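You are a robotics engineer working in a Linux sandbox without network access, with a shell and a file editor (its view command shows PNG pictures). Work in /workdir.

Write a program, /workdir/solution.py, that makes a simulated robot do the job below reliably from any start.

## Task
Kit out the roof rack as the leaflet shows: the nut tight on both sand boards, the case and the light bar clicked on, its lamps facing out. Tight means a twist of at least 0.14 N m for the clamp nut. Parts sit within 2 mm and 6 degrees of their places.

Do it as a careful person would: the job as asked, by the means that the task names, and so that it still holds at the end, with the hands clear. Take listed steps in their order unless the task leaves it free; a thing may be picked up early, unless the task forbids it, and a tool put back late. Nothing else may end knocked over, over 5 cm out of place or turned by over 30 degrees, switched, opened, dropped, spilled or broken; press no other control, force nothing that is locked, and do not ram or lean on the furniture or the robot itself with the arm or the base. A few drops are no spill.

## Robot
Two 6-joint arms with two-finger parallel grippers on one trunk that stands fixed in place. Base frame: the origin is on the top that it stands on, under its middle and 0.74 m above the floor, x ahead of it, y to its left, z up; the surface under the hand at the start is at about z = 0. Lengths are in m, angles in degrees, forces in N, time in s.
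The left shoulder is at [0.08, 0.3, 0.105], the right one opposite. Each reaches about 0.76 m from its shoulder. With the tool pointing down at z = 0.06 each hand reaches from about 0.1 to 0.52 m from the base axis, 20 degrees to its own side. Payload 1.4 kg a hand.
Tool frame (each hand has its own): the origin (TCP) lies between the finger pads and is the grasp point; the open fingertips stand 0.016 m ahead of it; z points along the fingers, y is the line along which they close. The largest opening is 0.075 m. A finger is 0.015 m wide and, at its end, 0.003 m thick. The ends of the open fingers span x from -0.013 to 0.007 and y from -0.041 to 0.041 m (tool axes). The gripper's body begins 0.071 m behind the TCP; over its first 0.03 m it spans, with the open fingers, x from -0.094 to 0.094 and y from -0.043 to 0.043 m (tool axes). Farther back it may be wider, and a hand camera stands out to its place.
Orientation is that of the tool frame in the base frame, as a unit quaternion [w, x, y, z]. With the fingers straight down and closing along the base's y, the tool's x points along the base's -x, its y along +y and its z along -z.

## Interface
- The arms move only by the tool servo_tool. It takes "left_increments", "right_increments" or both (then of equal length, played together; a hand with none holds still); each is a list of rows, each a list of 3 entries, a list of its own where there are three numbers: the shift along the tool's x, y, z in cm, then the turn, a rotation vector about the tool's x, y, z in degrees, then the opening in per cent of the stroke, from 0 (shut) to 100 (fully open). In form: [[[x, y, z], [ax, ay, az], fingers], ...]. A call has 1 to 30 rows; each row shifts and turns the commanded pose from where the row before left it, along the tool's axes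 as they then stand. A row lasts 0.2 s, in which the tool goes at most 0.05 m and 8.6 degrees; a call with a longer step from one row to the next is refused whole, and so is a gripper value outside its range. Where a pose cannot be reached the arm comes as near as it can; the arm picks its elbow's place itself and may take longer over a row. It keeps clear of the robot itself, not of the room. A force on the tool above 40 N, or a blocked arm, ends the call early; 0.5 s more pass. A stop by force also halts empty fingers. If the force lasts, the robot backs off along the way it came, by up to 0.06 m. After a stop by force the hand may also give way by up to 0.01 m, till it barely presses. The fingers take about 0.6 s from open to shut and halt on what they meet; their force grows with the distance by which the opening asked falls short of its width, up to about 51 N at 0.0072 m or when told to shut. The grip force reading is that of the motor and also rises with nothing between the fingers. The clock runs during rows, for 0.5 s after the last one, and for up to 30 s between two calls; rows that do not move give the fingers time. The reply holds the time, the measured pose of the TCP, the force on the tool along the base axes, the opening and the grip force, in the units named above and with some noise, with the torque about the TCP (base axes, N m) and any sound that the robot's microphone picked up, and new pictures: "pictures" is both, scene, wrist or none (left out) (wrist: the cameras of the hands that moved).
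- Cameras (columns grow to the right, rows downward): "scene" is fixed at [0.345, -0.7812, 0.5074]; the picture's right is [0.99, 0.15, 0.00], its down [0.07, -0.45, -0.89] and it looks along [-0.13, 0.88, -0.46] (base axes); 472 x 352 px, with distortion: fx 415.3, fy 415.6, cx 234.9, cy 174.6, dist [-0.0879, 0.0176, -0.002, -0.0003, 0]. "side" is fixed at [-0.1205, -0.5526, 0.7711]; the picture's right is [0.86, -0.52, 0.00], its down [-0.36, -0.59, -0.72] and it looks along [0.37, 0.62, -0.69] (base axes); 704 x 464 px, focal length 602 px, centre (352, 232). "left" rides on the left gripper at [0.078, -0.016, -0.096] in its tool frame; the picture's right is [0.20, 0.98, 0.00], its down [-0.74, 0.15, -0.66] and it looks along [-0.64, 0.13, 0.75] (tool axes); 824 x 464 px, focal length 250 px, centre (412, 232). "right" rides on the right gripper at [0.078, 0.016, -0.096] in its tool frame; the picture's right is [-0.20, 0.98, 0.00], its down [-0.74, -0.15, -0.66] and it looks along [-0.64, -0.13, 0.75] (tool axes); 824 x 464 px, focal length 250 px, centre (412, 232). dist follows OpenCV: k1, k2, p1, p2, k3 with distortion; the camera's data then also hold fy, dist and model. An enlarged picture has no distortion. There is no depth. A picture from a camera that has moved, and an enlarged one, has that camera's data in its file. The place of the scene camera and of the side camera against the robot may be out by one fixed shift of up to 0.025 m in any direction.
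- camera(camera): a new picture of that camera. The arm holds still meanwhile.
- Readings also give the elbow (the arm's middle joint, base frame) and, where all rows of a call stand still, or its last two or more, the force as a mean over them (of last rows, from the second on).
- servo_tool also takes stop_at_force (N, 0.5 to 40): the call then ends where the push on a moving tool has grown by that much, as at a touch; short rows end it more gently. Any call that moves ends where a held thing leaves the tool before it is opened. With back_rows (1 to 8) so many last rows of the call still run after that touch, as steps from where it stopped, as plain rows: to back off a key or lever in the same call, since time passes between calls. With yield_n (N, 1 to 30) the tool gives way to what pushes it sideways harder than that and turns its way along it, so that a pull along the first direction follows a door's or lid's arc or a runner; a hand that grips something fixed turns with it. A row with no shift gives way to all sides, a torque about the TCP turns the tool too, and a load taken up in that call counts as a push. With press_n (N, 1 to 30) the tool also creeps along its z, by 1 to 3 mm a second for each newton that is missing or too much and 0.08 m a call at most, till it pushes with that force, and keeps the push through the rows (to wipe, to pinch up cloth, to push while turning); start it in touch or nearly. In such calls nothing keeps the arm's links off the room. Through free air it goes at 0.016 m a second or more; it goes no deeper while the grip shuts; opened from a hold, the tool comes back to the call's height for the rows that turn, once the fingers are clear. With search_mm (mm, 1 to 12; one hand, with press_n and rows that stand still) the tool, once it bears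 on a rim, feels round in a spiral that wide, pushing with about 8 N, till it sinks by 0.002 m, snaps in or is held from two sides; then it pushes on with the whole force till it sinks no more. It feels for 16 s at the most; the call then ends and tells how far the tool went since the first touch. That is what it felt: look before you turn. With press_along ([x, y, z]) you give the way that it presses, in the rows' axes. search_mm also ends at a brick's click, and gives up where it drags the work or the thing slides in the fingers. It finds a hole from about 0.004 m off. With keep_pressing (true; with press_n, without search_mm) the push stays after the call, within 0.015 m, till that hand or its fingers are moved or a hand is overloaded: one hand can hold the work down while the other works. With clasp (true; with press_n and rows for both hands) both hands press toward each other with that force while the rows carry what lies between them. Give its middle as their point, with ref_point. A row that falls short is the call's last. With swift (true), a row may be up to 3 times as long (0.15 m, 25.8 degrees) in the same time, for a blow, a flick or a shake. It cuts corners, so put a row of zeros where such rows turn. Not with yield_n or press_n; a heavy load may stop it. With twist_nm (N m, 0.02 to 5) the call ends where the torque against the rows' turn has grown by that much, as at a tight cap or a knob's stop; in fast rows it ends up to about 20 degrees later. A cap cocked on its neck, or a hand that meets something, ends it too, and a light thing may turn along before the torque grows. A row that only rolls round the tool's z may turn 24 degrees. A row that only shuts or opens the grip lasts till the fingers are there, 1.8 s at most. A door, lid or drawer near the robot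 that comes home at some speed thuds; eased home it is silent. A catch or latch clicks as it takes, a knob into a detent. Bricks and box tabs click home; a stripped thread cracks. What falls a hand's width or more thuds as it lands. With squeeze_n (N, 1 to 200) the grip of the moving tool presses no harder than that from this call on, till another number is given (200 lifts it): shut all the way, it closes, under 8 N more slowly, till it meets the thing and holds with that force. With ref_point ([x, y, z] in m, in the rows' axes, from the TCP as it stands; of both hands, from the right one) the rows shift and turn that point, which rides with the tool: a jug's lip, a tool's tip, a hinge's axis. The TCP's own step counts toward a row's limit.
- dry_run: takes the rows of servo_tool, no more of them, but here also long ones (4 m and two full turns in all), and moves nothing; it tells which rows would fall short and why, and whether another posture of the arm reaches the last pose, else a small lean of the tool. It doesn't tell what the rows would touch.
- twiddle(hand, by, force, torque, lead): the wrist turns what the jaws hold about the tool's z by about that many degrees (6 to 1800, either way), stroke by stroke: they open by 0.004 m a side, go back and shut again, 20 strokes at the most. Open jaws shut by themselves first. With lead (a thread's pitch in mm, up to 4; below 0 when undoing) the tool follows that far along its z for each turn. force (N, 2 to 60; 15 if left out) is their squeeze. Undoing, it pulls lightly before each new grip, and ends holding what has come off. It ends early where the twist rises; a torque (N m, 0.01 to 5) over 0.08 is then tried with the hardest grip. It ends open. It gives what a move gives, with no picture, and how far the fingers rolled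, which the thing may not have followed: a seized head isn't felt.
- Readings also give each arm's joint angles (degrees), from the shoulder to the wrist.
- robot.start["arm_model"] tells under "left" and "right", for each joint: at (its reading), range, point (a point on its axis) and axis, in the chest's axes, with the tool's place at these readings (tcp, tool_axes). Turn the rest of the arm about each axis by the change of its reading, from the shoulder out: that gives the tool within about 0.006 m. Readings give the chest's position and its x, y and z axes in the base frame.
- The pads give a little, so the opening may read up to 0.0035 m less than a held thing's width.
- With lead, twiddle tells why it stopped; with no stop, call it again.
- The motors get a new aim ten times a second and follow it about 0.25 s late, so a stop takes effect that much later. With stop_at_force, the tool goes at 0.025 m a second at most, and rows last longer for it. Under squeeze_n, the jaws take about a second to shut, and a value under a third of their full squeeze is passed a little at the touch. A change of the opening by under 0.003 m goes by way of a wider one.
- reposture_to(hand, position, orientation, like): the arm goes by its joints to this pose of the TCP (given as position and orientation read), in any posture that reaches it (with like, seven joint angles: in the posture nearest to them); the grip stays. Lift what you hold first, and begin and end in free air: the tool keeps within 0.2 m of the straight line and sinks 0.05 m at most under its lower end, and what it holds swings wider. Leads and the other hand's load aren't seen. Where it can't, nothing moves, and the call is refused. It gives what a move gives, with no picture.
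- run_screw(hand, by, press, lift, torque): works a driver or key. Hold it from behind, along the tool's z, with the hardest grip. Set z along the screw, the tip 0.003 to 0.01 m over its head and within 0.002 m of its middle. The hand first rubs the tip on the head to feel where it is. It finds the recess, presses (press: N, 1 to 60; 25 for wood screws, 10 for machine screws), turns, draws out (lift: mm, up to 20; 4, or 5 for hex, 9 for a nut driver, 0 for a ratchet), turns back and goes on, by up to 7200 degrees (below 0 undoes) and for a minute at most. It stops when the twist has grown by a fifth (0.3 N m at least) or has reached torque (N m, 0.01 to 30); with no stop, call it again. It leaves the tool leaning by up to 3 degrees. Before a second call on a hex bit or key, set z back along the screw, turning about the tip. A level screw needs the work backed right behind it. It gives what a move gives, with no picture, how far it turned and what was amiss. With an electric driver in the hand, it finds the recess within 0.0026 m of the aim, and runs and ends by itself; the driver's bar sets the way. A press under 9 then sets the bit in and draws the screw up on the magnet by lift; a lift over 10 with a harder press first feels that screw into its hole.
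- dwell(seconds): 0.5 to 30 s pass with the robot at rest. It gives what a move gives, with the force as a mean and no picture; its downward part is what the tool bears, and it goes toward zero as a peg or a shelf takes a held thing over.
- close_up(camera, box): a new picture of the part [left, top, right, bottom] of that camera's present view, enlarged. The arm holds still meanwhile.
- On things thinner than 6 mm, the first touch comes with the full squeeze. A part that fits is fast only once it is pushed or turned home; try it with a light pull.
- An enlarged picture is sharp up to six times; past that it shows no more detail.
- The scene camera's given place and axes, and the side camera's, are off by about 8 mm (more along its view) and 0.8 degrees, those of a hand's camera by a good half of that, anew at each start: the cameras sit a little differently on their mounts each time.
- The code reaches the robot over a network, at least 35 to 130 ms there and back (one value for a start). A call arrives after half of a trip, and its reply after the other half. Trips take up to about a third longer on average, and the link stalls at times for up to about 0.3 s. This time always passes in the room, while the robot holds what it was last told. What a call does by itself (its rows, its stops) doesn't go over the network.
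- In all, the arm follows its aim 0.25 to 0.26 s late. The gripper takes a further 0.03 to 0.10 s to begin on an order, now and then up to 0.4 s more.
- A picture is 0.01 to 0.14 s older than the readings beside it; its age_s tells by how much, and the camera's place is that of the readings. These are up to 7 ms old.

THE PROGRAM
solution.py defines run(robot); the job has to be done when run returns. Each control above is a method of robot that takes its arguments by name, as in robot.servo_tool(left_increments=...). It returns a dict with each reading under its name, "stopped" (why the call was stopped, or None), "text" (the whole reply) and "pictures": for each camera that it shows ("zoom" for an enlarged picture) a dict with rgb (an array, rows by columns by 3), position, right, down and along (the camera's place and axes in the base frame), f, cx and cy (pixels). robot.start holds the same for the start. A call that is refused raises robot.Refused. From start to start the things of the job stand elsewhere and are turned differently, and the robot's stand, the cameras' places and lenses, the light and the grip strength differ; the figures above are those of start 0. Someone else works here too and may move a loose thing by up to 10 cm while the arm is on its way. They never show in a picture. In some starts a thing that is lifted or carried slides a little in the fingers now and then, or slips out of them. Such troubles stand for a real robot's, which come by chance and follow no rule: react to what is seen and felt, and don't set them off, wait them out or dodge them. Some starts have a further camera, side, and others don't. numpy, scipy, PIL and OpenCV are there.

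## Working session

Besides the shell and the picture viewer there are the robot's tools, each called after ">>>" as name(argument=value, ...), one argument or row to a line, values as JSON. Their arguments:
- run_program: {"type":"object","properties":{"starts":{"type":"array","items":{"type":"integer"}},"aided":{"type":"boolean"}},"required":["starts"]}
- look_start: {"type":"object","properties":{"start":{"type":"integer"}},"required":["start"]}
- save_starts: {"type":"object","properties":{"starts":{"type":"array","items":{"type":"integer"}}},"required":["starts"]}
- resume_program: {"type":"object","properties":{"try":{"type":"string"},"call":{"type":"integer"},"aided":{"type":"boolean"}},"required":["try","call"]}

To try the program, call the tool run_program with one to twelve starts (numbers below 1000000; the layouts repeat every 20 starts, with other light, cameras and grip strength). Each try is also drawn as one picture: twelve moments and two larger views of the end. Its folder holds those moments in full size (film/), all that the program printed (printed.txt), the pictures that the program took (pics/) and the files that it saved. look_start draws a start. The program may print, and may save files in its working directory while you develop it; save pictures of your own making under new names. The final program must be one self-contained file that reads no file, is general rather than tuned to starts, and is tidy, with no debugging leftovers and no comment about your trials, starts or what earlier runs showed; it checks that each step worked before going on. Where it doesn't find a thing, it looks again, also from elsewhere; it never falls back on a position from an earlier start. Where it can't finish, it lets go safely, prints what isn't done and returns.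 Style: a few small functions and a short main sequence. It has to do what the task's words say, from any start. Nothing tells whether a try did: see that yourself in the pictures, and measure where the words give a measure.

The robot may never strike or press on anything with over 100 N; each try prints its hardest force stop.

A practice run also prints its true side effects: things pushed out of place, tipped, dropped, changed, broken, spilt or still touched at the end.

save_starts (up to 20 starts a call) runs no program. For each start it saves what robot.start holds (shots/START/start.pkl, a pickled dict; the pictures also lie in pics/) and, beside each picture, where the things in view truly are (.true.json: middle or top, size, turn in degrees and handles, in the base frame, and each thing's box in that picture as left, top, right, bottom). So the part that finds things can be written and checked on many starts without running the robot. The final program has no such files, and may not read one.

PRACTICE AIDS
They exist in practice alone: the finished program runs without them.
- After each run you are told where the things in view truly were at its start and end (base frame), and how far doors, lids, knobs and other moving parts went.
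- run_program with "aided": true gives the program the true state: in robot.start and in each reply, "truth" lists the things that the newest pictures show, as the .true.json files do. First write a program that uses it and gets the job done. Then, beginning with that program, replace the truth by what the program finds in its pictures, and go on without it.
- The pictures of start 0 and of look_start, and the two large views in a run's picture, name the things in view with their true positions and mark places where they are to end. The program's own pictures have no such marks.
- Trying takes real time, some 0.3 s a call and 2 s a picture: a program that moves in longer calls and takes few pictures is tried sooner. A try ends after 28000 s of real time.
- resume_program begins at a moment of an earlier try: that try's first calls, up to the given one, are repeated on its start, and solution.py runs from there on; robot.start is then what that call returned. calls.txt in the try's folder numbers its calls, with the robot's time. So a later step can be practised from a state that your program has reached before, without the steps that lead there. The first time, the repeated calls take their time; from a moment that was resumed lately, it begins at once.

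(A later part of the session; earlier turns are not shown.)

```bash
cd /workdir && cat src/a_geom.py src/b_vision.py src/c_models.py
```

```text
from collections import namedtuple
from functools import cache, cached_property
from itertools import islice, product, takewhile

import cv2
import numpy as np
from scipy.optimize import least_squares
from scipy.spatial.transform import Rotation

# Lengths are in mm and angles in degrees. A pose is a 4 x 4 matrix.

# ---------------------------------------------------------------- geometry


def pose(shift=(0, 0, 0), turn=(0, 0, 0)):
    T = np.eye(4)
    T[:3, :3], T[:3, 3] = cv2.Rodrigues(np.radians(turn))[0], shift
    return T


def rigid(axes, metres):
    T = np.eye(4)
    T[:3, :3], T[:3, 3] = Rotation.from_matrix(axes).as_matrix(), np.multiply(metres, 1000)
    return T


def upright(x, y, z=0, yaw=0):
    return pose((x, y, z), (0, 0, yaw))


def twist(T):
    """The shift and the turn of a pose, as six numbers."""
    return np.r_[T[:3, 3], np.degrees(Rotation.from_matrix(T[:3, :3]).as_rotvec())]


def inv(T):
    return np.linalg.inv(T)


def apply(T, points):
    return np.asarray(points, float) @ T[:3, :3].T + T[:3, 3]


def unit(v):
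    return v / (np.linalg.norm(v, axis=-1, keepdims=True) + 1e-12)


def dot(a, b):
    return (a * b).sum(-1)


def yaw_of(T):
    return np.degrees(np.arctan2(T[1, 0], T[0, 0]))


def tilt_of(T):
    return np.degrees(np.arccos(np.clip(T[2, 2], -1, 1)))


def levelled(T):
    """The pose with a slight tilt taken out, so that one of its axes is plumb."""
    axis = T[:3, np.abs(T[2, :3]).argmax()]
    turn = np.degrees(np.cross(axis * np.sign(axis[2]), (0, 0, 1)))
    return pose(T[:3, 3], turn) @ pose(-T[:3, 3]) @ T if np.linalg.norm(turn) < 7 else T


def apart(A, B):
    return np.linalg.norm(A[:2, 3] - B[:2, 3])


def off(T, goal):
    """How far a pose is from a goal: sideways, in height, and in its turn."""
    miss = twist(inv(goal) @ T)
    return np.array([np.hypot(*miss[:2]), abs(miss[2]), np.linalg.norm(miss[3:])])


def wrap(angle, period=360):
    return (angle + period / 2) % period - period / 2


def rect(w, l, z, x=0, y=0):
    return np.array([(x + i * w / 2, y + j * l / 2, z) for i, j in ((-1, -1), (1, -1), (1, 1), (-1, 1))])


def panel(w, low, high, x, y):
    return np.array([(x - w / 2, y, low), (x + w / 2, y, low), (x + w / 2, y, high), (x - w / 2, y, high)])


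def circle(d, z, x=0, y=0, n=24):
    a = np.arange(n) * 2 * np.pi / n
    r = d / (1 + np.cos(np.pi / n))
    return np.c_[x + r * np.cos(a), y + r * np.sin(a), np.full(n, z)]


# ------------------------------------------------------------ shape models

# A tone tells how the logarithm of red, green and blue rises into a surface.
LIGHT, DARK = (.4, .4, .4), (-.4, -.4, -.4)
RED, GREEN, BLUE, YELLOW, ORANGE = (1, -.5, -.5), (-1, 2, -1), (-1, 0, 1), (1, 1, -2), (1, -1, 0)
ANY = (0, 0, 0)


class Shape:
    """Convex solids, which hide things, and points along the edges that a camera can find."""

    def __init__(self, spacing=2.0):
        self.spacing = spacing
        self.solids, self.rings, self.rows = [], [], np.zeros((0, 17))

    def edge(self, a, b, face, other, tone, radius=0, owner=-1):
        n = max(1, int(np.linalg.norm(b - a) / self.spacing + .37))
        points = a + np.outer((np.arange(n) + .5) / n, b - a)
        rest = np.r_[unit(b - a), face, other, tone, radius, owner]
        self.rows = np.vstack([self.rows, np.c_[points, np.tile(rest, (n, 1))]])

    def solid(self, rings, tone=None, radius=0):
        """A solid through a stack of rings, grown by a radius; with a tone, its outline is sought."""
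        rings = np.array(rings, float)
        middle, after = rings.mean((0, 1)), np.roll(rings, -1, 1)
        sides = unit(np.cross(after[1:] - rings[:-1], rings[1:] - after[:-1]))
        sides *= np.sign(dot(sides, rings[1:] - middle))[..., None]
        caps = [unit(np.cross(r, np.roll(r, -1, 0)).sum(0)) for r in (rings[0], rings[-1])]
        caps = [c * np.sign(c @ (r[0] - middle)) for c, r in zip(caps, (rings[0], rings[-1]))]
        bands = [np.broadcast_to(caps[0], sides[0].shape), *sides, np.broadcast_to(caps[1], sides[0].shape)]
        for i, j in np.ndindex(rings.shape[:2]) if tone else ():
            style = tone, radius, len(self.solids)
            self.edge(rings[i, j], after[i, j], bands[i][j], bands[i + 1][j], *style)
            if i:
                self.edge(rings[i - 1, j], rings[i, j], bands[i][j - 1], bands[i][j], *style)
        normals, corners = np.vstack([*sides, caps]), rings.reshape(-1, 3)
        self.solids.append((normals, (normals @ corners.T).max(1) + radius, tone))
        self.rings.append(rings + radius * np.sign(rings - middle))
        return self

    def box(self, w, l, low, high, tone=None, radius=0, x=0, y=0):
        w, l = w - 2 * radius, l - 2 * radius
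        return self.solid([rect(w, l, low + radius, x, y), rect(w, l, high - radius, x, y)], tone, radius)

    def post(self, d, low, high, tone=None, x=0, y=0, n=24):
        return self.solid([circle(d, low, x, y, n), circle(d, high, x, y, n)], tone)

    def patch(self, ring, tone, face=(0, 0, 1)):
        """The border of a flat patch on a face."""
        for a, b in zip(ring, np.roll(ring, -1, 0)):
            out = unit(np.cross(b - a, face))
            self.edge(a, b, face, out * np.sign(out @ (a - ring.mean(0))), tone)
        return self

    def hoop(self, d, z, way, tone):
        """The upper (way 1) or lower (way -1) border of a band round a post."""
        ring = circle(d, z)
        for a, b in zip(ring, np.roll(ring, -1, 0)):
            self.edge(a, b, unit((a + b) * (1, 1, 0)), (0, 0, way), tone)
        return self

    @cached_property
    def skin(self):
        """Points all over the sides of the solids."""
        points = []
        for rings in self.rings:
            step = max(6, np.ptp(rings) / 14)
            for low, high in zip(rings, rings[1:]):
                for ring in np.linspace(low, high, 2 + int(np.abs(high - low).max() / step)):
                    points += [np.linspace(a, b, 1 + int(np.abs(b - a).max() / step), endpoint=False)
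                               for a, b in zip(ring, np.roll(ring, -1, 0))]
        return np.vstack(points)

    @cached_property
    def bounds(self):
        corners = np.vstack([rings.reshape(-1, 3) for rings in self.rings])
        return np.array([corners.min(0), corners.max(0)])

    @cached_property
    def crate(self):
        """One solid round the whole shape."""
        return np.vstack([-np.eye(3), np.eye(3)]), np.r_[-self.bounds[0], self.bounds[1]], None

    def lying(self, turn):
        """The pose in which the shape lies on z = 0 after a turn, with its middle over the origin."""
        skin = apply(pose(turn=turn), self.skin)
        return pose(-np.r_[skin.mean(0)[:2], skin[:, 2].min()], turn)

    def distances(self, points, most=40):
        """How near the points come to each of the solids; below zero inside."""
        points = points[((points > self.bounds[0] - most) & (points < self.bounds[1] + most)).all(1)]
        return [(points @ normals.T - offsets).max(1).min(initial=most) for normals, offsets, _ in self.solids]

    def distance(self, points):
        return min(self.distances(points))


def entry(solid, eye, points, margin=0):
    """Where the rays from the eye enter a solid, as a share of the way to the points."""
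    normals, offsets, _ = solid
    rate = normals @ (points - eye).T
    share = (offsets + margin - normals @ eye)[:, None] / np.where(rate == 0, 1e-9, rate)
    enter, leave = np.where(rate < 0, share, 0).max(0), np.where(rate < 0, np.inf, share).min(0)
    return np.where(enter < leave, enter, np.inf)


# ------------------------------------------------------------------ vision

CELL = 2
TABLE_GRID = np.stack(np.broadcast_arrays(*np.ogrid[-130:680:CELL, -660:660:CELL], 15.), -1)
Fit = namedtuple("Fit", "pose share support seen")


class View:
    """A picture, the pose of its camera, and the shapes (with poses) that may hide things in it.

    In a lenient view an edge of the wrong tone counts too, though for less."""

    def __init__(self, picture, camera, screens=(), lenient=False):
        self.rgb = cv2.GaussianBlur(picture["rgb"].astype(np.float32), (0, 0), .6)
        self.log = np.log(self.rgb + 10)
        self.f, self.centre = float(picture["f"]), np.array([picture["cx"], picture["cy"]]) - .5
        self.size = np.array(self.rgb.shape[1::-1])
        self.camera, self.screens, self.lenient, self.slopes = camera, list(screens), lenient, {}

    def pixels(self, points):
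        c = apply(inv(self.camera), points)
        return c[..., :2] / np.maximum(c[..., 2:], 1) * self.f + self.centre

    def shows(self, pixels, border=3):
        return ((pixels > border) & (pixels < self.size - 1 - border)).all(-1)

    def hidden(self, points, margin=1.5, tones=None):
        """Which points lie behind a screen or, if their tone is red, in front of a red one."""
        hidden = np.zeros(len(points), bool)
        for shape, T in self.screens:
            eye, local = apply(inv(T), self.camera[:3, 3]), apply(inv(T), points)
            near = np.flatnonzero(np.isfinite(entry(shape.crate, eye, local, margin)))
            for solid in shape.solids if len(near) else ():
                hidden[near] |= entry(solid, eye, local[near], margin) < 1
                if tones is not None and solid[2] == RED:
                    hidden |= np.isfinite(entry(solid, eye, local)) & np.equal(tones, RED).all(-1)
        return hidden

    def samples(self, levels, points):
        return cv2.remap(levels, np.float32([self.pixels(points)]), None, cv2.INTER_LINEAR)[0]

    def median(self, tone, points):
        """The level of a tone at the points."""
        return np.median(self.samples(self.log, points) @ tone)

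    def relief(self, points):
        """How much the brightness changes at the points."""
        return np.median(self.samples(np.linalg.norm(self.slope(LIGHT, 1), axis=2), points))

    def slope(self, tone, blur):
        """The way in which a tone rises across the blurred picture; a sharp rise counts little more than a clear one."""
        if (tone, blur) not in self.slopes:
            level = cv2.GaussianBlur(self.log @ np.float32(tone if any(tone) else LIGHT), (0, 0), blur)
            down, right = np.gradient(level * 2.5 * blur)
            self.slopes[tone, blur] = np.dstack([right, down]) / (np.hypot(right, down) + .2)[..., None]
        return self.slopes[tone, blur]

    def from_above(self, grid=TABLE_GRID):
        """The picture laid out on a grid, and the cells that it shows well."""
        pixels, coarse = self.pixels(grid), grid[1::3, 1::3]
        shown = self.shows(pixels[1::3, 1::3], 6) & (unit(coarse - self.camera[:3, 3])[..., 2] < -.5)
        shown[shown] = ~self.hidden(coarse[shown], 4, RED)
        plan = cv2.remap(self.log, np.float32(pixels), None, cv2.INTER_LINEAR, borderMode=cv2.BORDER_REPLICATE)
        return plan, shown.repeat(3, 0).repeat(3, 1)


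def blobs(levels, shown, width, count):
    """The table's spots, narrower than the width, whose level stands out most: each as a pose along its length."""
    level, window = cv2.GaussianBlur(np.float32(levels), (0, 0), 1), np.ones((width // CELL | 1,) * 2)
    rise = np.where(shown, level - cv2.dilate(cv2.erode(np.where(shown, level, 99), window), window), 0)
    for _ in range(count):
        peak = rise.argmax()
        if rise.flat[peak] < .15:
            return
        labels = cv2.connectedComponents(np.uint8(rise > .6 * rise.flat[peak]))[1]
        blob = labels == labels.flat[peak]
        rise[cv2.dilate(np.uint8(blob), np.ones((9, 9))) > 0] = 0
        (x, y), sides, yaw = cv2.minAreaRect(np.float32(TABLE_GRID[blob][:, :2]))
        yield upright(x, y, 0, yaw + 90 * (sides[1] > sides[0])), max(sides) + CELL


def strips(votes, length, width, count):
    """The table's spots at which a rectangle covers the most votes: each as a pose along its length."""
    levels, cells = [], TABLE_GRID[:61, :61] - TABLE_GRID[30, 30]
    for yaw in range(0, 180, 10):
        inside = (np.abs(apply(upright(0, 0, 0, -yaw), cells)[..., :2]) < (length / 2, width / 2)).all(-1)
        levels.append(cv2.filter2D(np.float32(votes), -1, inside / inside.sum()))
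    level, yaws = np.max(levels, 0), 10 * np.argmax(levels, 0)
    for _ in range(count):
        x, y, _ = TABLE_GRID.reshape(-1, 3)[level.argmax()]
        if level.max() > .25:
            yield upright(x, y, 0, yaws.flat[level.argmax()])
        level[np.hypot(TABLE_GRID[..., 0] - x, TABLE_GRID[..., 1] - y) < 25] = 0


def rounds(plan, shown, radii, count):
    """The table's spots round which edges run at each of the radii."""
    slope = (np.dstack(np.gradient(plan.mean(2))) @ (1, 1j)) ** 2
    slope /= np.abs(slope) + .0015
    ray, level = np.indices((15, 15)).transpose(1, 2, 0) @ (CELL, CELL * 1j) - CELL * (7 + 7j), shown
    for radius in radii:
        band = np.exp(-.5 * (np.abs(ray) - radius) ** 2)
        ring = band / band.sum() * np.exp(2j * np.angle(ray))
        level = np.minimum(level, cv2.filter2D(slope.real, -1, ring.real) + cv2.filter2D(slope.imag, -1, ring.imag))
    for _ in range(count):
        x, y, _ = TABLE_GRID.reshape(-1, 3)[level.argmax()]
        level[np.hypot(TABLE_GRID[..., 0] - x, TABLE_GRID[..., 1] - y) < 15] = 0
        yield upright(x, y)


class Outline:
    """The points of a shape's edges that a view shows with the shape at pose T."""

    def __init__(self, view, shape, T):
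        eye, rows = apply(inv(T), view.camera[:3, 3]), shape.rows
        front, other = (dot(rows[:, :3] - eye, rows[:, k:k + 3]) < 0 for k in (6, 9))
        index = np.flatnonzero(np.where(rows[:, 16] < 0, front, front != other))
        point, along, face, other, tone, radius, owner = np.split(rows[index], [3, 6, 9, 12, 15, 16], 1)
        across = np.cross(along, unit(point - eye))
        out = unit(across) * np.sign(dot(across, other + face * (owner >= 0)))[:, None]
        point = point + radius * out
        probe = point + .5 * np.where(owner < 0, face, out)
        keep = np.ones(len(point), bool)
        for i, solid in enumerate(shape.solids):
            share = entry(solid, eye, probe)
            alike = (owner[:, 0] >= 0) & (solid[2] is None or (tone == solid[2]).all(1))
            keep &= (owner[:, 0] == i) | (share > 1) & ~(alike & np.isfinite(share))
        whole = keep.sum()
        keep &= view.shows(view.pixels(apply(T, point))) & ~view.hidden(apply(T, probe), tones=tone)
        self.view, self.index, self.tone, self.seen = view, index[keep], tone[keep], keep.sum() / max(whole, 1)
        self.point, self.out = apply(T, point[keep]), out[keep] @ T[:3, :3].T
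        flat = self.out @ view.camera[:3, :2]
        self.pixel, self.normal = view.pixels(self.point), unit(flat)
        self.gain = view.f / apply(inv(view.camera), self.point)[:, 2] / np.linalg.norm(flat, axis=1)
        self.weight = np.linalg.norm(across[keep], axis=1) ** 2

    def slopes(self, frame):
        """How far each point moves along its normal, in pixels, with shifts and turns in a frame."""
< truncated lines 339-406 >
...The best fit of a shape near any of the guesses; the spread counts in a frame, or about the guess.

    While no fit is good, it starts again from scattered poses."""
    starts, random, spread = [], np.random.default_rng(0), np.array(spread)
    for guess in guesses:
        about = upright(*guess[:3, 3]) if frame is None else frame
        starts.append((*search(view, shape, guess, spread, about, tries), guess, about))
    starts.sort(key=lambda start: -start[1])
    best = max((refine(view, shape, T, guess, spread, about) for T, _, guess, about in starts[:3]), key=evidence)
    for k in range(restarts):
        _, _, guess, about = starts[k % len(starts)]
        if k < len(starts):
            fit = refine(view, shape, guess, guess, spread, about, (4, 3, 2))
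        elif best.share < max(.93 - k / 60, .76):
            T = about @ pose(*(random.normal(size=6) * spread * min(k / 20, 1.3)).reshape(2, 3)) @ inv(about) @ guess
            T = search(view, shape, T, spread / 4, about, 100)[0] if k % 2 else T
            fit = refine(view, shape, T, guess, spread, about, (12, 6, 3, 2))
        best = max(best, fit, key=evidence)
    return best


def evidence(fit):
    """The points on fitting edges less those that are not."""
    return fit.support * (2 - 1 / max(fit.share, .01))


# ------------------------------------------------------- the robot's shapes


@cache
def fingers(width):
    shape = Shape()
    for side in (1, -1):
        rings = [[(x, side * (width / 2 + y), z) for x, y in ((6, inner), (6, outer), (back, thin), (back, inner))]
                 for z, back, inner, outer, thin in ((15.7, -6, 0, 2.8, 2), (-10.2, -28.7, .75, 7.4, 3),
                                                     (-71, -84.3, 4.8, 32.9, 6))]
        shape.solid(rings[:2], DARK).solid(rings[1:], DARK)
    shape.rows = shape.rows[shape.rows[:, 2] > -40]
    return shape.box(100, 100, -130, -71, x=-25)


WRIST = (Shape().box(110, 92, -101, -68, x=-39).box(10, 92, -70, -56, x=-89).post(165, -240, -135, x=-44, n=12)
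         .solid([rect(30, 60, -92, 77), rect(44, 60, -120, 82)]))
TRUNK = (Shape().post(100, 0, 40, n=12).post(76, 0, 100, n=12).solid([circle(50, 90, n=8), circle(56, 500, -150, n=8)])
         .solid([circle(84, 0, 60, 300, 12), circle(112, 150, 60, 300, 12)])
         .solid([circle(84, 0, 60, -300, 12), circle(112, 150, 60, -300, 12)]))

# -------------------------------------------------------- the job's shapes
# The rack's frame: on the table under the stud, with y towards the light bar and x across the deck.

DECK = 30
WELLS = (24.2, 42.2, -8, -114), (24.2, 42.2, 36, -114), (39.2, 51.2, 78, -56)
RING = 90, -118
PEGS = (77.8, 3.2), (77.8, 47.3), (0, 91.8), (84.2, 91.8)


def rack_shape(slats):
    shape = Shape(2.5)
    for w, l, x, y in WELLS:
        shape.patch(rect(w, l, 39.6, x, y), LIGHT).patch(rect(w - 6.2, l - 6.2, 38, x, y), DARK)
        shape.box(w, l, DECK, 37.5, x=x, y=y)
    shape.patch(circle(21.4, 41.5, *RING), LIGHT).patch(circle(14.7, 39.9, *RING), DARK)
    shape.post(21.5, DECK, 38, None, *RING, 8)
    for y, top, spot in ((-38, 48, 2.6), (0, 57, 4.1), (38, 48, 2.6)):
        shape.patch(rect(23.8, 11.9, 34, 0, y), LIGHT).box(25, 13, DECK, 33.9, y=y)
        shape.patch(circle(spot, top, 0, y, 8), LIGHT).post(7, 34, top - 1, y=y, n=8)
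    for x, y in PEGS:
        shape.patch(circle(3.2, 33.8, x, y, 8), LIGHT)
    for x, y in product((-34.1, 118), (-156.2, 116.2)):
        shape.patch(circle(6.8, 10.3, x, y, 12), BLUE)
    shape.spacing = 8
    for x in 42 + 11.39 * np.arange(-6, 7) if slats else ():
        for side in (1, -1):
            ends = np.array([(x + 1.22 * side, y, 29.4) for y in (-135, 95)])
            shape.edge(*ends, (0, 0, 1), (side, 0, 0), DARK)
    shape.spacing = 4
    shape.box(163.6, 254, 25.7, 28.5, DARK, x=42, y=-19.3).box(175.3, 288.2, .4, 8.3, YELLOW, x=41.9, y=-20)
    shape.box(150, 240, 8, 26, x=42, y=-20).box(162, 5, 38, 43, x=42, y=-143.5)
    return shape.box(5, 215, 38, 43, x=-36.5, y=-38).box(5, 215, 38, 43, x=120.5, y=-38)


def board_shape():
    shape = Shape().box(112, 32, .6, 5.6, RED, .5)
    for x, (z, side) in product((-38, 0, 38), ((5.55, 1), (.65, -1))):
        shape.patch(circle(7, z, x, 0, 12), DARK, (0, 0, side))
    return shape


def nut_shape():
    shape = Shape(1.5).solid([circle(19.55, .6), circle(19.55, 11.2)], ANY)
    for z, side in ((12, 1), (0, -1)):
        shape.patch(circle(18.8, z), ANY, (0, 0, side)).patch(circle(8.7, z, n=16), ANY, (0, 0, side))
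    return shape


def bar_shape():
    """Its glossy ends mirror the table, so its length is taken from its top and its stripe."""
    shape = Shape(3).box(127.6, 15.5, 0, 20.2, DARK)
    shape.patch(rect(128, 15, 20.2), DARK).patch(rect(122.2, 5.25, 20.9, 0, 5.7), YELLOW)
    y, z, along, owner = shape.rows[:, [1, 2, 3, 16]].T
    lengthwise = (np.abs(along) > .9) & ((owner == 0) & ((y < 0) | (z < 1)) | (z > 20.5))
    ends = shape.rows[(np.abs(along) < .1) & (owner < 0)]
    shape.rows = np.vstack([shape.rows[lengthwise], ends, ends[ends[:, 2] > 20.5].repeat(4, 0)])
    return shape.box(122, 2, 6, 17, y=8)


def toppled_bar_shape():
    shape = Shape(3).box(127.6, 15.5, 0, 20.2, DARK).box(122.2, 5.25, 20.2, 21.1, YELLOW, y=5.7)
    for x in np.linspace(-54, 54, 10):
        shape.patch(apply(pose((x, 8.1, 12), (90, 0, 0)), circle(10.6, 0, n=10)), YELLOW, (0, 1, 0))
    return shape


def case_shape():
    shape = Shape().box(70.1, 44.1, 0, 22, YELLOW, .8).box(71.9, 45.8, 22, 30.5, YELLOW, 2.7)
    for x, y in product((-20, 20), (-23, 23)):
        shape.patch(panel(6, 15.4, 27.6, x, y), DARK, (0, np.sign(y), 0))
    return shape


def cool_box_shape():
    shape = Shape(1.5).box(43.7, 31.3, .2, 27, BLUE, 1.8).box(45, 33, 25.4, 32.3, LIGHT, 2)
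    for x, y in product((-11, 11), (-16.7, 16.7)):
        shape.patch(panel(5.9, 20.1, 28.4, x, y), DARK, (0, np.sign(y), 0))
    return shape


def can_shape(tone):
    side = (-15.75, 1.4), (15.75, 1.4), (15.75, 33.3), (7.15, 38.7), (-15.75, 38.7)
    shape = Shape(1.5).solid([[(x, y, z) for x, z in side] for y in (-6.9, 6.9)], tone, 1.4)
    cap = [apply(pose((14.9, 0, 40.9), (0, 33, 0)), circle(6.8, z, n=16)) for z in (-4.7, 0)]
    return shape.box(22, 15, 39, 47.5, x=-5).solid(cap, DARK)


def extinguisher_shape():
    shape = Shape(1.5).solid([circle(d, z) for d, z in ((13, 0), (14, .7), (14, 30.1), (12.2, 34), (6, 36.5))], RED)
    shape.rows = shape.rows[np.abs(shape.rows[:, 2] - 20) > 7.5]
    shape.hoop(14, 14.2, 1, RED).hoop(14, 25.9, -1, RED).post(5.6, 35, 41.5, n=8)
    return shape.box(9.7, 2.2, 43.2, 44.6, DARK, x=2)


def leaflet_shape():
    face = np.array([(0, -210, 1), (0, 210, 1), (134, 210, 265), (134, -210, 265)])
    shape = Shape(8).solid([rect(190, 416, 0, 97), rect(2, 416, 260, 135)])
    return shape.patch(face, LIGHT, unit(np.array([-265, 0, 134])))


RACK_ROUGH, RACK, LEAFLET = rack_shape(False), rack_shape(True), leaflet_shape()
BOARD_REST = Shape().box(136, 64, -14, -11).box(8, 64, -11, 0, x=-21).box(8, 64, -11, 0, x=21)
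Grip = namedtuple("Grip", "yaws width height along merit roll", defaults=(0, 0, 0))
ANY_WAY, SIDES, ENDS = range(0, 360, 30), (0, 180), (90, 270)


class Part:
    """A part of the kit. In its own frame it stands on z = 0 with its length along x.

    place: its pose on the rack; turns: the yaws at which it looks the same; entry: how far above its place it
    meets its mount; grips: the ways to hold it, with the height of the fingertips and their place along it;
    squeeze: the force to hold it with; thread: how far above its place it rests before it is screwed down.
    It rests in one of its stands or on one of its sides; let go in an upended pose, it tips onto its foot."""

    def __init__(self, name, shape, tones, place, turns, entry, grips, squeeze=30, clicks=False, thread=0):
        self.name, self.shape, self.tones, self.place, self.turns = name, shape, tones, upright(*place), turns
        self.entry, self.grips, self.squeeze, self.clicks, self.thread = entry, grips, squeeze, clicks, thread
        self.size, self.over = np.ptp(shape.bounds, axis=0), shape.bounds[1, 2] - grips[0].height + 7
        self.stands, self.upended = [np.eye(4)], []
        self.sides = [shape.lying((turn, 0, 0)) for turn in (90, -90) if self.size[2] > .9 * self.size[1]]
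        self.pose, self.last, self.done, self.fallen, self.threaded = None, np.eye(4), False, False, False
        self.mistaken, self.used, self.drags, self.looks, self.searches, self.misses = [], [], [], 0, 0, 0

    @property
    def places(self):
        return [self.place @ upright(0, 0, 0, turn) for turn in self.turns]

    @property
    def rests(self):
        """The ways in which it may lie: once it may have fallen, also on its sides."""
        return self.stands + self.sides if self.fallen else self.stands

    @property
    def leans(self):
        """The angles at which the hand may lean against its z."""
        return 0, 12, 22, 30, 34, 38, 43, 46, *((60, 75, 90, 105, 120) if tilt_of(self.pose) > 30 else ())

    @property
    def on_side(self):
        return 30 < tilt_of(self.pose) < 150

    def flipped(self, at):
        """The pose that fills the same space with top and foot swapped."""
        return at @ pose((0, 0, self.shape.bounds[:, 2].sum()), (0, 180, 0))

    def summit(self, along=0):
        """A pose on top of it as it lies, at a place along its length."""
        skin = apply(self.pose, self.shape.skin[np.abs(self.shape.skin[:, 0] - along) < 24])
        return upright(*skin.mean(0)[:2], skin[:, 2].max())

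    def outline(self, at):
        """The shape that is sought in a picture when it lies at a pose."""
        return self.shape

    def doubts(self):
        """Its pose, and those that look like it from afar."""
        turns = (0,) if len(self.turns) > 1 else SIDES if self.size[0] > 25 else range(0, 360, 15)
        return [self.pose @ upright(0, 0, 0, turn) for turn in turns]

    def hints(self, plan, shown, new):
        """Where it may be in a picture from above: at blobs of its tones or, if it fell, at what is new on the table."""
        length, width, height = self.size
        return [at for levels in [plan @ tone for tone in self.tones] + [new] * self.fallen
                for at, extent in blobs(levels, shown, int(width + height + 12), 3)
                if .4 * length < extent < 1.3 * length + 2 * height]

    def confirmed(self, view, at, room):
        """The pose of a fitting outline, if it holds the part; room tells how bare the table has been there."""
        return at


class Board(Part):
    """A sand board: it lies on a rest at first, and its studded face belongs on top."""

    STUDS = np.vstack([circle(3.2, 5.7, x, y, 8) for x in np.linspace(-50, 50, 14) for y in (-12, -6.5, 6.5, 12)])

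    def __init__(self, name, z):
        shallow = [Grip(SIDES, 31.7, 1.5, x, -abs(x) / 10, roll) for x in (0, -19, 19, -45, 45) for roll in (0, 180)]
        super().__init__(name, board_shape(), [RED], (0, 0, z, 90), SIDES, 57 - z, [Grip(SIDES, 31.7, -3, 0, 10), *shallow])
        self.stands, self.sides = [upright(0, 0, 14), np.eye(4)], [self.shape.lying((90, 0, 0))]
        self.upended = [pose((-56, 0, 0), (0, -65, 0)) @ upright(56, 0, 0, turn) for turn in SIDES]

    def hints(self, plan, shown, new):
        orange = shown * np.sign(plan @ np.float32(ORANGE) - .45)
        return [*super().hints(plan, shown, new), *(strips(orange, 112, 32, 3) if self.fallen else ())]

    def confirmed(self, view, at, room):
        if not self.fallen:
            return at
        at = at if apply(inv(at), view.camera[:3, 3])[2] > 0 else self.flipped(at)
        if view.median(ORANGE, apply(at, self.STUDS)) > .42:
            return at if view.relief(apply(at, self.STUDS)) > .14 else self.flipped(at)
        return None


class Nut(Part):
    """The clamp nut: a grey ring. Its faces look alike, so it is taken to lie the way up that it last did."""

    def __init__(self):
        grips = [Grip(ANY_WAY, 19.5, 3), Grip(ANY_WAY, 19.5, 2, roll=180)]
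        super().__init__("clamp nut", nut_shape(), [], (0, 0, 46, 0), ANY_WAY, 11, grips, thread=5.5)
        self.sides, self.upended = [self.shape.lying((90, 0, 0))], [self.shape.lying((40, 0, 0))]

    def doubts(self):
        middle, ways = apply(self.pose, (0, 0, 6)), [(0, 0), *product([90], range(0, 180, 15))] * self.fallen
        return [self.pose, *(upright(*middle, yaw) @ pose(turn=(tilt, 0, 0)) @ upright(0, 0, -6) for tilt, yaw in ways)]

    def hints(self, plan, shown, new):
        return [*super().hints(plan, shown, new), *rounds(plan, shown, (9.5, 4.3), 6 if self.fallen else 4)]

    def confirmed(self, view, at, room):
        likely = not self.fallen or room > 9 or at[2, 3] > 20 and abs(at[2, 2]) > .7
        if likely and view.median(YELLOW, apply(at, circle(14, 12 * (at[2, 2] > 0)))) < .9:
            return at if at[:3, 2] @ self.last[:3, 2] > 0 else self.flipped(at)
        return None


class Bar(Part):
    """The light bar: a black box with lamps in front. Lying on them, only its stripe tells its top from its foot."""

    TOPPLED, STRIPE = toppled_bar_shape(), np.linspace((-55, 5, 21), (55, 5, 21), 20)

    def __init__(self):
        grips = [Grip(SIDES, 16, 9), *(Grip(SIDES, 20.5, 9.5, roll=roll) for roll in (90, -90))]
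        super().__init__("light bar", bar_shape(), [YELLOW, DARK], (42.1, 91.9, DECK, 0), (0,), 5, grips, clicks=True)
        self.upended = [self.shape.lying((tilt, 0, 0)) for tilt in (30, -30)]

    def outline(self, at):
        return self.TOPPLED if tilt_of(at) > 20 else self.shape

    def doubts(self):
        return super().doubts() + [self.flipped(at) for at in super().doubts() if self.on_side]

    def confirmed(self, view, at, room):
        if at[2, 1] > -.5:
            return at
        at = at if apply(inv(at), view.camera[:3, 3])[2] > 10 else self.flipped(at)
        if room > 13:
            return at if view.median(YELLOW, apply(at, self.STRIPE)) > .6 else self.flipped(at)
        return None


def kit():
    """The parts in the leaflet's order."""
    can_grips = [Grip(SIDES, 16.6, 20), Grip(ENDS, 34.3, 20, merit=-1), Grip(ENDS, 34.3, 28, merit=-2)]
    return [
        Board("first sand board", 34), Board("second sand board", 40), Nut(), Bar(),
        Part("cargo case", case_shape(), [YELLOW], (77.8, 25.2, DECK, 90), SIDES, 5, [Grip(SIDES, 45.8, 13)], 14, True),
        Part("cool box", cool_box_shape(), [BLUE, LIGHT], (78, -56, DECK, 90), SIDES, 10,
             [Grip(SIDES, 33, 16), Grip(ENDS, 45, 16, merit=-1)], 14),
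        Part("green jerry can", can_shape(GREEN), [GREEN], (36, -114, DECK, 90), (0,), 10, can_grips, 20),
        Part("red jerry can", can_shape(RED), [RED], (-8, -114, DECK, 90), (0,), 10, can_grips, 20),
        Part("extinguisher", extinguisher_shape(), [RED], (*RING, DECK, -90), (0,), 12, [Grip(ANY_WAY, 14, 18)], 20)]
```

```bash
cd /workdir && sed -n 135,212p src/b_vision.py && cat src/d_arm.py
```

```text
        self.pixel, self.normal = view.pixels(self.point), unit(flat)
        self.gain = view.f / apply(inv(view.camera), self.point)[:, 2] / np.linalg.norm(flat, axis=1)
        self.weight = np.linalg.norm(across[keep], axis=1) ** 2

    def slopes(self, frame):
        """How far each point moves along its normal, in pixels, with shifts and turns in a frame."""
        point, out = apply(inv(frame), self.point), self.out @ frame[:3, :3]
        return self.gain[:, None] * np.c_[out, np.radians(np.cross(point, out))]

    def crossings(self, reach):
        """Along each point's normal: the offsets of the picture's edges, and how well each suits."""
        steps, side = np.arange(-reach - 2, reach + 3), self.normal[:, ::-1] * (1, -1)
        grid = self.pixel[:, None] + steps[:, None] * self.normal[:, None]
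        rgb = np.mean([cv2.remap(self.view.rgb, np.float32(grid + k * side[:, None]), None, cv2.INTER_LINEAR,
                                 borderMode=cv2.BORDER_REPLICATE) for k in (-1.5, 0, 1.5)], 0)
        sharp = np.linalg.norm(rgb[:, 2:] - rgb[:, :-2], axis=2)
        before, here, after = sharp[:, :-2], sharp[:, 1:-1], sharp[:, 2:]
        rise = np.log(rgb[:, :-4] + 10) - np.log(rgb[:, 4:] + 10)
        step, contrast = dot(rise, self.tone[:, None]), np.abs(rise).mean(2) * 2
        step = np.where(self.tone.any(1)[:, None], np.maximum(step, np.minimum(contrast, .13 * self.view.lenient)), contrast)
        suit = np.maximum(step - .04, 0) / (np.abs(step) + .2) * ((here >= before) & (here > after))
        return steps[2:-2] + np.clip((after - before) / (4 * here - 2 * before - 2 * after + 1e-6), -.5, .5), suit


def search(view, shape, T, spread, frame, tries=400):
    """Of many poses spread round T in a frame, the one whose outline best follows the blurred picture."""
    line = Outline(view, shape, T)
    if len(line.point) < 8:
        return T, 0
    few = np.arange(0, len(line.point), 1 + len(line.point) // 120)
    points, tones, normals, weights = apply(inv(frame), line.point[few]), line.tone[few], line.normal[few], line.weight[few]
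    span = min(np.median(np.linalg.norm(line.slopes(frame) * spread, axis=1)) / 2.5, np.ptp(line.pixel) / 8)
    random, best, sight = np.random.default_rng(0), np.zeros((1, 6)), inv(view.camera) @ frame
    for shrink in (1, .4, .15):
        moves = np.vstack([best, best[random.integers(len(best), size=tries)]
                           + random.normal(size=(tries, 6)) * spread * shrink])
        turns = sight[:3, :3] @ Rotation.from_rotvec(np.radians(moves[:, 3:])).as_matrix()
        x, y, z = np.float32(turns.swapaxes(0, 1) @ points.T + apply(sight, moves[:, :3]).T[..., None])
        u, v = (c * (view.f / np.maximum(z, 1)) + float(centre) for c, centre in zip((x, y), view.centre))
        blur, score = 2 ** round(np.log2(np.clip(span * shrink ** .6, 1, 8))), 0
        for tone in {tuple(t) for t in tones}:
            own = (tones == tone).all(1)
            slope = cv2.remap(view.slope(tone, blur), u[:, own], v[:, own], cv2.INTER_NEAREST)
            step = -slope[..., 0] * normals[own, 0] - slope[..., 1] * normals[own, 1]
            score = score + (step if any(tone) else np.abs(step)) @ weights[own]
        score = score / weights.sum() - .004 * ((moves / spread) ** 2).sum(1)
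        best = moves[np.argsort(-score)[:8]]
    return frame @ pose(best[0, :3], best[0, 3:]) @ inv(frame) @ T, score.max()


def refine(view, shape, T, prior, spread, frame, reaches=(8, 4, 2)):
    """Fits a pose to a view's edges, held to the prior by its spread in a frame.

    The fit tells the share of the seen outline that lies on fitting edges, how many points do, and how much is seen."""
    firmness = np.diag(1 / np.square(spread))
    for reach in reaches:
        line = Outline(view, shape, T)
        if len(line.point) < 8:
            return Fit(T, 0, 0, 0)
        J, (offsets, suit) = line.slopes(frame), line.crossings(reach + 1)
        move, strayed, each = np.zeros(6), twist(inv(frame) @ T @ inv(prior) @ frame), np.arange(len(J))
        for width in reach * np.array([.8, .6, .45, .35, .3]):
            misses = offsets - (J @ move)[:, None]
            best = (suit * np.exp(-.5 * (misses / (width + .5)) ** 2)).argmax(1)
            miss, found = misses[each, best], suit[each, best]
            w = line.weight * found / (1 + (miss / width) ** 2) ** 2 / (1 + width ** 2)
            move += np.linalg.solve(J.T * w @ J + firmness, J.T @ (w * miss) - firmness @ (strayed + move))
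        T = frame @ pose(move[:3], move[3:]) @ inv(frame) @ T
    support = line.weight @ ((np.abs(miss) < np.maximum(1.2, line.gain / 4)) & (found > .15))
    return Fit(T, support / line.weight.sum(), support, line.seen)


def match(view, shape, guesses, spread, frame=None, tries=1000, restarts=0):
    """The best fit of a shape near any of the guesses; the spread counts in a frame, or about the guess.

    While no fit is good, it starts again from scattered poses."""
    starts, random, spread = [], np.random.default_rng(0), np.array(spread)
    for guess in guesses:


# -------------------------------------------------------------------- arms

DOWN = pose(turn=(0, 180, 0))
STROKE = 75
LEAST_BEND = 27  # A straighter elbow sets the arm swinging.
MOVING = [0, 1, 3, 4, 5, 6]
BACK_OFF = np.array([1.2, -1.3, -1.5, 2, .8, 1])
HAND_BALLS = np.array([(84, 21, -122, 18), (-40, 0, -108, 72), (-36, 0, -190, 71), (0, 48, -42, 18), (0, -48, -42, 18),
                       (-84, 51, -60, 20), (-84, -51, -60, 20), (-10, 30, -9, 12), (-10, -30, -9, 12)])
BODY_RODS = np.array([(0, 0, 90, -135, 0, 410, 19), (0, 0, 0, 0, 0, 56, 54), (60, -300, 0, 0, 0, 56, 68),
                      (60, 300, 0, 0, 0, 56, 84), (73, 315, 105, 0, 0, 264, 50)])
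Held = namedtuple("Held", "part pose width clicked")


class Trouble(Exception):
    """A step did not work."""


def raised(T, height):
    return pose((0, 0, height)) @ T


def backed(T, distance):
    return T @ pose((0, 0, -distance))


def gap(points, radii, rods):
    """The least distance between balls and rods; a rod is given by its start, its way and its radius."""
    reach, ways = points[:, None] - rods[:, :3], rods[:, 3:6]
    reach -= ways * np.clip(dot(reach, ways) / dot(ways, ways), 0, 1)[..., None]
    return (np.linalg.norm(reach, axis=2) - radii - rods[:, 6]).min()


def camera_pose(picture):
    return rigid(np.transpose([picture[axis] for axis in ("right", "down", "along")]), picture["position"])


class Arm:
    """One arm with its gripper and camera. Its poses are true ones: the readings with the joints' offsets."""

    def __init__(self, robot, side):
        self.robot, self.side, self.opening, self.held, self.barred = robot, side, STROKE, None, []
        model, chest = robot.start["arm_model"][side], robot.start["chest position"]
        self.zero, self.limits, points, axes = (np.array(model[k])[MOVING] for k in ("at", "range", "point", "axis"))
        self.points, self.axes, self.offsets = (points + chest) * 1000, unit(axes), np.zeros(6)
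        self.at_zero = rigid(np.transpose(model["tool_axes"]), np.add(model["tcp"], chest))
        self.limits[2, 0] = LEAST_BEND
        self.base, self.inward = self.points[0, :2], -np.sign(self.points[0, 1])
        self.take(robot.start)
        self.picture = robot.start["pictures"][side]
        given, here = inv(self.tool) @ camera_pose(self.picture), np.eye(4)
        seen = match(View(self.picture, given), fingers(STROKE), [here], (5, 4, 5, .4, .4, .4), here)
        self.mount = inv(seen.pose) @ given

    def take(self, reply):
        """Keeps a reply's readings."""
        read = {key[len(self.side) + 1:]: value for key, value in reply.items() if key.startswith(self.side)}
        tool = rigid(Rotation.from_quat(np.roll(read["orientation"], -1)).as_matrix(), read["position"])
        self.joints = self.converge(tool, np.array(read["joint angles"])[MOVING])[0]
        self.reply, self.width = reply, read["width"] * 1000
        return reply

    @property
    def tool(self):
        return self.pose_at(self.joints)

    def pose_at(self, joints):
        return self.forward(joints + self.offsets)[0]

    def forward(self, joints):
        """The tool's pose at these joint angles, how it moves with each of them, and where the joints are."""
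        T, points, axes = np.eye(4), np.zeros((6, 3)), np.zeros((6, 3))
        for i, (point, axis) in enumerate(zip(self.points, self.axes)):
            points[i], axes[i] = apply(T, point), T[:3, :3] @ axis
            turn = pose(turn=axis * (joints[i] - self.zero[i]))
            turn[:3, 3] = point - turn[:3, :3] @ point
            T = T @ turn
        T = T @ self.at_zero
        return T, np.c_[np.radians(np.cross(axes, T[:3, 3] - points)), axes].T, points

    def converge(self, T, joints):
        for _ in range(15):
            now, slopes, _ = self.forward(joints)
            error = np.r_[T[:3, 3] - now[:3, 3], twist(T @ inv(now))[3:]]
            if np.abs(error).max() < .01:
                return joints, True
            step = np.linalg.solve(slopes.T @ slopes + 1e-3 * np.eye(6), slopes.T @ error)
            joints = joints + step * min(1, 30 / np.abs(step).max())
        return joints, False

    def bearing(self, T):
        return np.degrees(np.arctan2(*(T[:2, 3] - self.base)[::-1]))

    def limbs(self, joints):
        """The middles of the hand's balls and of the joints, mirrored to the robot's right side."""
        (tool, _, points), mirror = self.forward(joints), (1, self.inward, 1)
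        return apply(tool, HAND_BALLS[:, :3] * mirror) * mirror, points * mirror

    def room(self, joints):
        """How far the hand and the forearm keep from the rest of the robot, and from poses that were barred."""
        hand, (_, shoulder, elbow, wrist, *_) = self.limbs(joints)
        return min(gap(hand, HAND_BALLS[:, 3:], np.vstack([BODY_RODS, np.r_[shoulder, elbow - shoulder, 44]])),
                   gap(np.linspace(elbow, wrist, 7), 33, BODY_RODS[:1]),
                   *(max(0, np.linalg.norm(hand - barred, axis=1).max() - 25) for barred in self.barred))

    def bar(self, joints):
        self.barred.append(self.limbs(joints)[0])

    def slack(self, joints):
        """How far the joints are from their limits, or from bringing the hand too near the robot."""
        return min(*joints - self.limits[:, 0], *self.limits[:, 1] - joints, self.room(joints) / 2 + 2)

    def solve(self, T, margin=3):
        """The joint readings for a pose of the tool; None if it is out of reach."""
        swing, roll = self.bearing(T), wrap(yaw_of(T @ DOWN) - self.bearing(T))
        if np.linalg.norm(backed(T, 250)[:2, 3] - self.base) > 540:
            return None
        joints, reached = self.converge(T, np.r_[swing * self.axes[0, 2], self.zero[1:5], roll * self.axes[5, 2]])
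        return joints - self.offsets if reached and self.slack(joints - self.offsets) > margin else None

    def polar(self, bearing, radius, z, roll=0, lean=0):
        """A pose of the tool about the arm's base; the bearing and the roll count inward."""
        swing = upright(*self.base, 0, bearing * self.inward)
        return swing @ pose((radius, 0, z), (0, -lean, 0)) @ upright(0, 0, 0, roll * self.inward) @ DOWN

    def path(self, stations, stride, start):
        """Joint angles in small steps from a start through the stations."""
        path = []
        for before, after in zip((start, *stations), stations):
            move = twist(inv(self.pose_at(before)) @ self.pose_at(after))
            size = max(np.abs(after - before).max(), np.linalg.norm(move[3:]), np.linalg.norm(move[:3]) / 5)
            path += list(np.linspace(before, after, 2 + int(size / stride))[1:])
        return path

    def increments(self, rows):
        return {self.side + "_increments": [[list(row[:3] / 10), list(row[3:]), 100 * self.opening / STROKE]
                                            for row in rows]}

    def servo(self, rows, **options):
        """Plays rows of shifts and turns, and tells why the arm was stopped, if it was."""
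        for i in range(0, len(rows), 30):
            reply = self.take(self.robot.servo_tool(**self.increments(rows[i:i + 30]), **options))
            if self.held and any(sound in reply["text"] for sound in ("snap", "click")):
                self.held = self.held._replace(clicked=True)
            if self.held and (self.width < self.held.width - 5 or "left the tool" in reply["text"]):
                part, self.held = self.held.part, None
                part.pose, part.fallen = upright(*self.tool[:2, 3], DECK), True
                raise Trouble(f"the {part.name} slipped out of the fingers")
            if "would meet" in reply["text"]:
                self.bar(self.joints)
                raise Trouble(f"the {self.side} arm would meet the robot")
            if reply["stopped"]:
                return reply["stopped"]
        return None

    def move(self, stations, stride=8, start=None):
        """Moves the command as from the start, by default the present joints, through the stations."""
        if any(joints is None for joints in stations):
            raise Trouble("a pose is out of reach")
        start, rows = self.joints if start is None else start, []
        for move in self.steps([start, *self.path(stations, stride, start)]):
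            pieces = 1 + int(max(np.linalg.norm(move[:3]) / 49, np.linalg.norm(move[3:]) / 8.5))
            rows += [move / pieces] * pieces
        if stopped := self.servo(rows):
            raise Trouble(f"the {self.side} arm was stopped: {stopped}")

    def steps(self, path):
        poses = [self.forward(joints)[0] for joints in path]
        return [twist(inv(before) @ after) for before, after in zip(poses, poses[1:])]

    def passes(self, stations):
        """Whether the arm can go through the stations without meeting the robot."""
        path = [self.joints, *self.path(stations, 8, self.joints)]
        rows = self.steps(path[:-1:1 + len(path) // 30] + path[-1:])
        return min(map(self.room, path)) > 35 or "would meet" not in self.robot.dry_run(**self.increments(rows))["text"]

    def line(self, T):
        """Stations along the straight way to a pose, as far as the arm reaches."""
        move = twist(inv(self.tool) @ T)
        shares = np.linspace(0, 1, 2 + int(np.linalg.norm(move[:3]) / 15))[1:]
        stations = (self.solve(self.tool @ pose(move[:3] * share, move[3:] * share), .3) for share in shares)
        return list(takewhile(lambda joints: joints is not None, stations)) or [None]

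    def withdraw(self, T):
        """Goes straight to a pose above, making up for what the joints' friction holds back."""
        for _ in range(2):
            if T[2, 3] - self.tool[2, 3] > 9:
                self.move(self.line(T), 3)

    def settle(self, T, tolerance):
        """Brings the tool over a pose, coming down the same way each time so that the joints' friction acts alike."""
        goal = self.solve(T, .3)
        if goal is None:
            raise Trouble("a pose is out of reach")
        back = np.clip(goal + BACK_OFF, *(self.limits + (.3, -.3)).T)
        for trust in (1, 1, .6, .5, .4, .4):
            self.move([back, back, goal], 1.5, goal + trust * (self.joints - goal))
            if np.linalg.norm((self.tool - T)[:3, 3] * (1, 1, .3)) < tolerance:
                break

    def grip(self, opening):
        self.opening = min(opening, STROKE)
        self.servo([np.zeros(6)] * 3)

    def squeeze(self, force):
        self.opening = 0
        self.servo([np.zeros(6)] * 8, squeeze_n=force)

    def press(self, force, rows, shift=(0, 0, 0)):
        """Presses down for so many rows, each with a shift along the table."""
        turn = self.tool[:3, :3]
        self.servo([np.r_[shift @ turn, 0, 0, 0]] * rows, press_n=force, press_along=list(-turn[2]))

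    def shoot(self, points=None):
        """A new picture with the arm at rest; with points, enlarged to the part of the view that holds them."""
        for seconds in (.5, .7, 1, 1.5, 2, 3):
            before = self.tool
            self.take(self.robot.dwell(seconds=seconds))
            if np.linalg.norm((self.tool - before)[:3, 3]) < .8:
                break
        return Shot(self, self.joints, round(self.width), self.photograph(points))

    def photograph(self, points):
        if points is None:
            return self.robot.camera(camera=self.side)["pictures"][self.side]
        whole = View(self.picture, self.tool @ self.mount)
        pixels = np.clip(whole.pixels(points), 0, whole.size)
        half = whole.size / 2 * np.clip(((np.ptp(pixels, axis=0) + 20) / whole.size).max(), .2, 1)
        middle = np.clip((pixels.min(0) + pixels.max(0)) / 2, half, whole.size - half)
        box = [int(edge) for edge in (*middle - half, *middle + half)]
        return self.robot.close_up(camera=self.side, box=box)["pictures"]["zoom"]


class Shot:
    """A picture with the state of the arm that took it."""

    def __init__(self, arm, joints, width, picture):
        self.arm, self.joints, self.width, self.picture = arm, joints, width, picture

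    @property
    def tool(self):
        return self.arm.pose_at(self.joints)

    def view(self, screens=(), lenient=False):
        return View(self.picture, self.tool @ self.arm.mount, [(fingers(self.width), self.tool), *screens], lenient)
```

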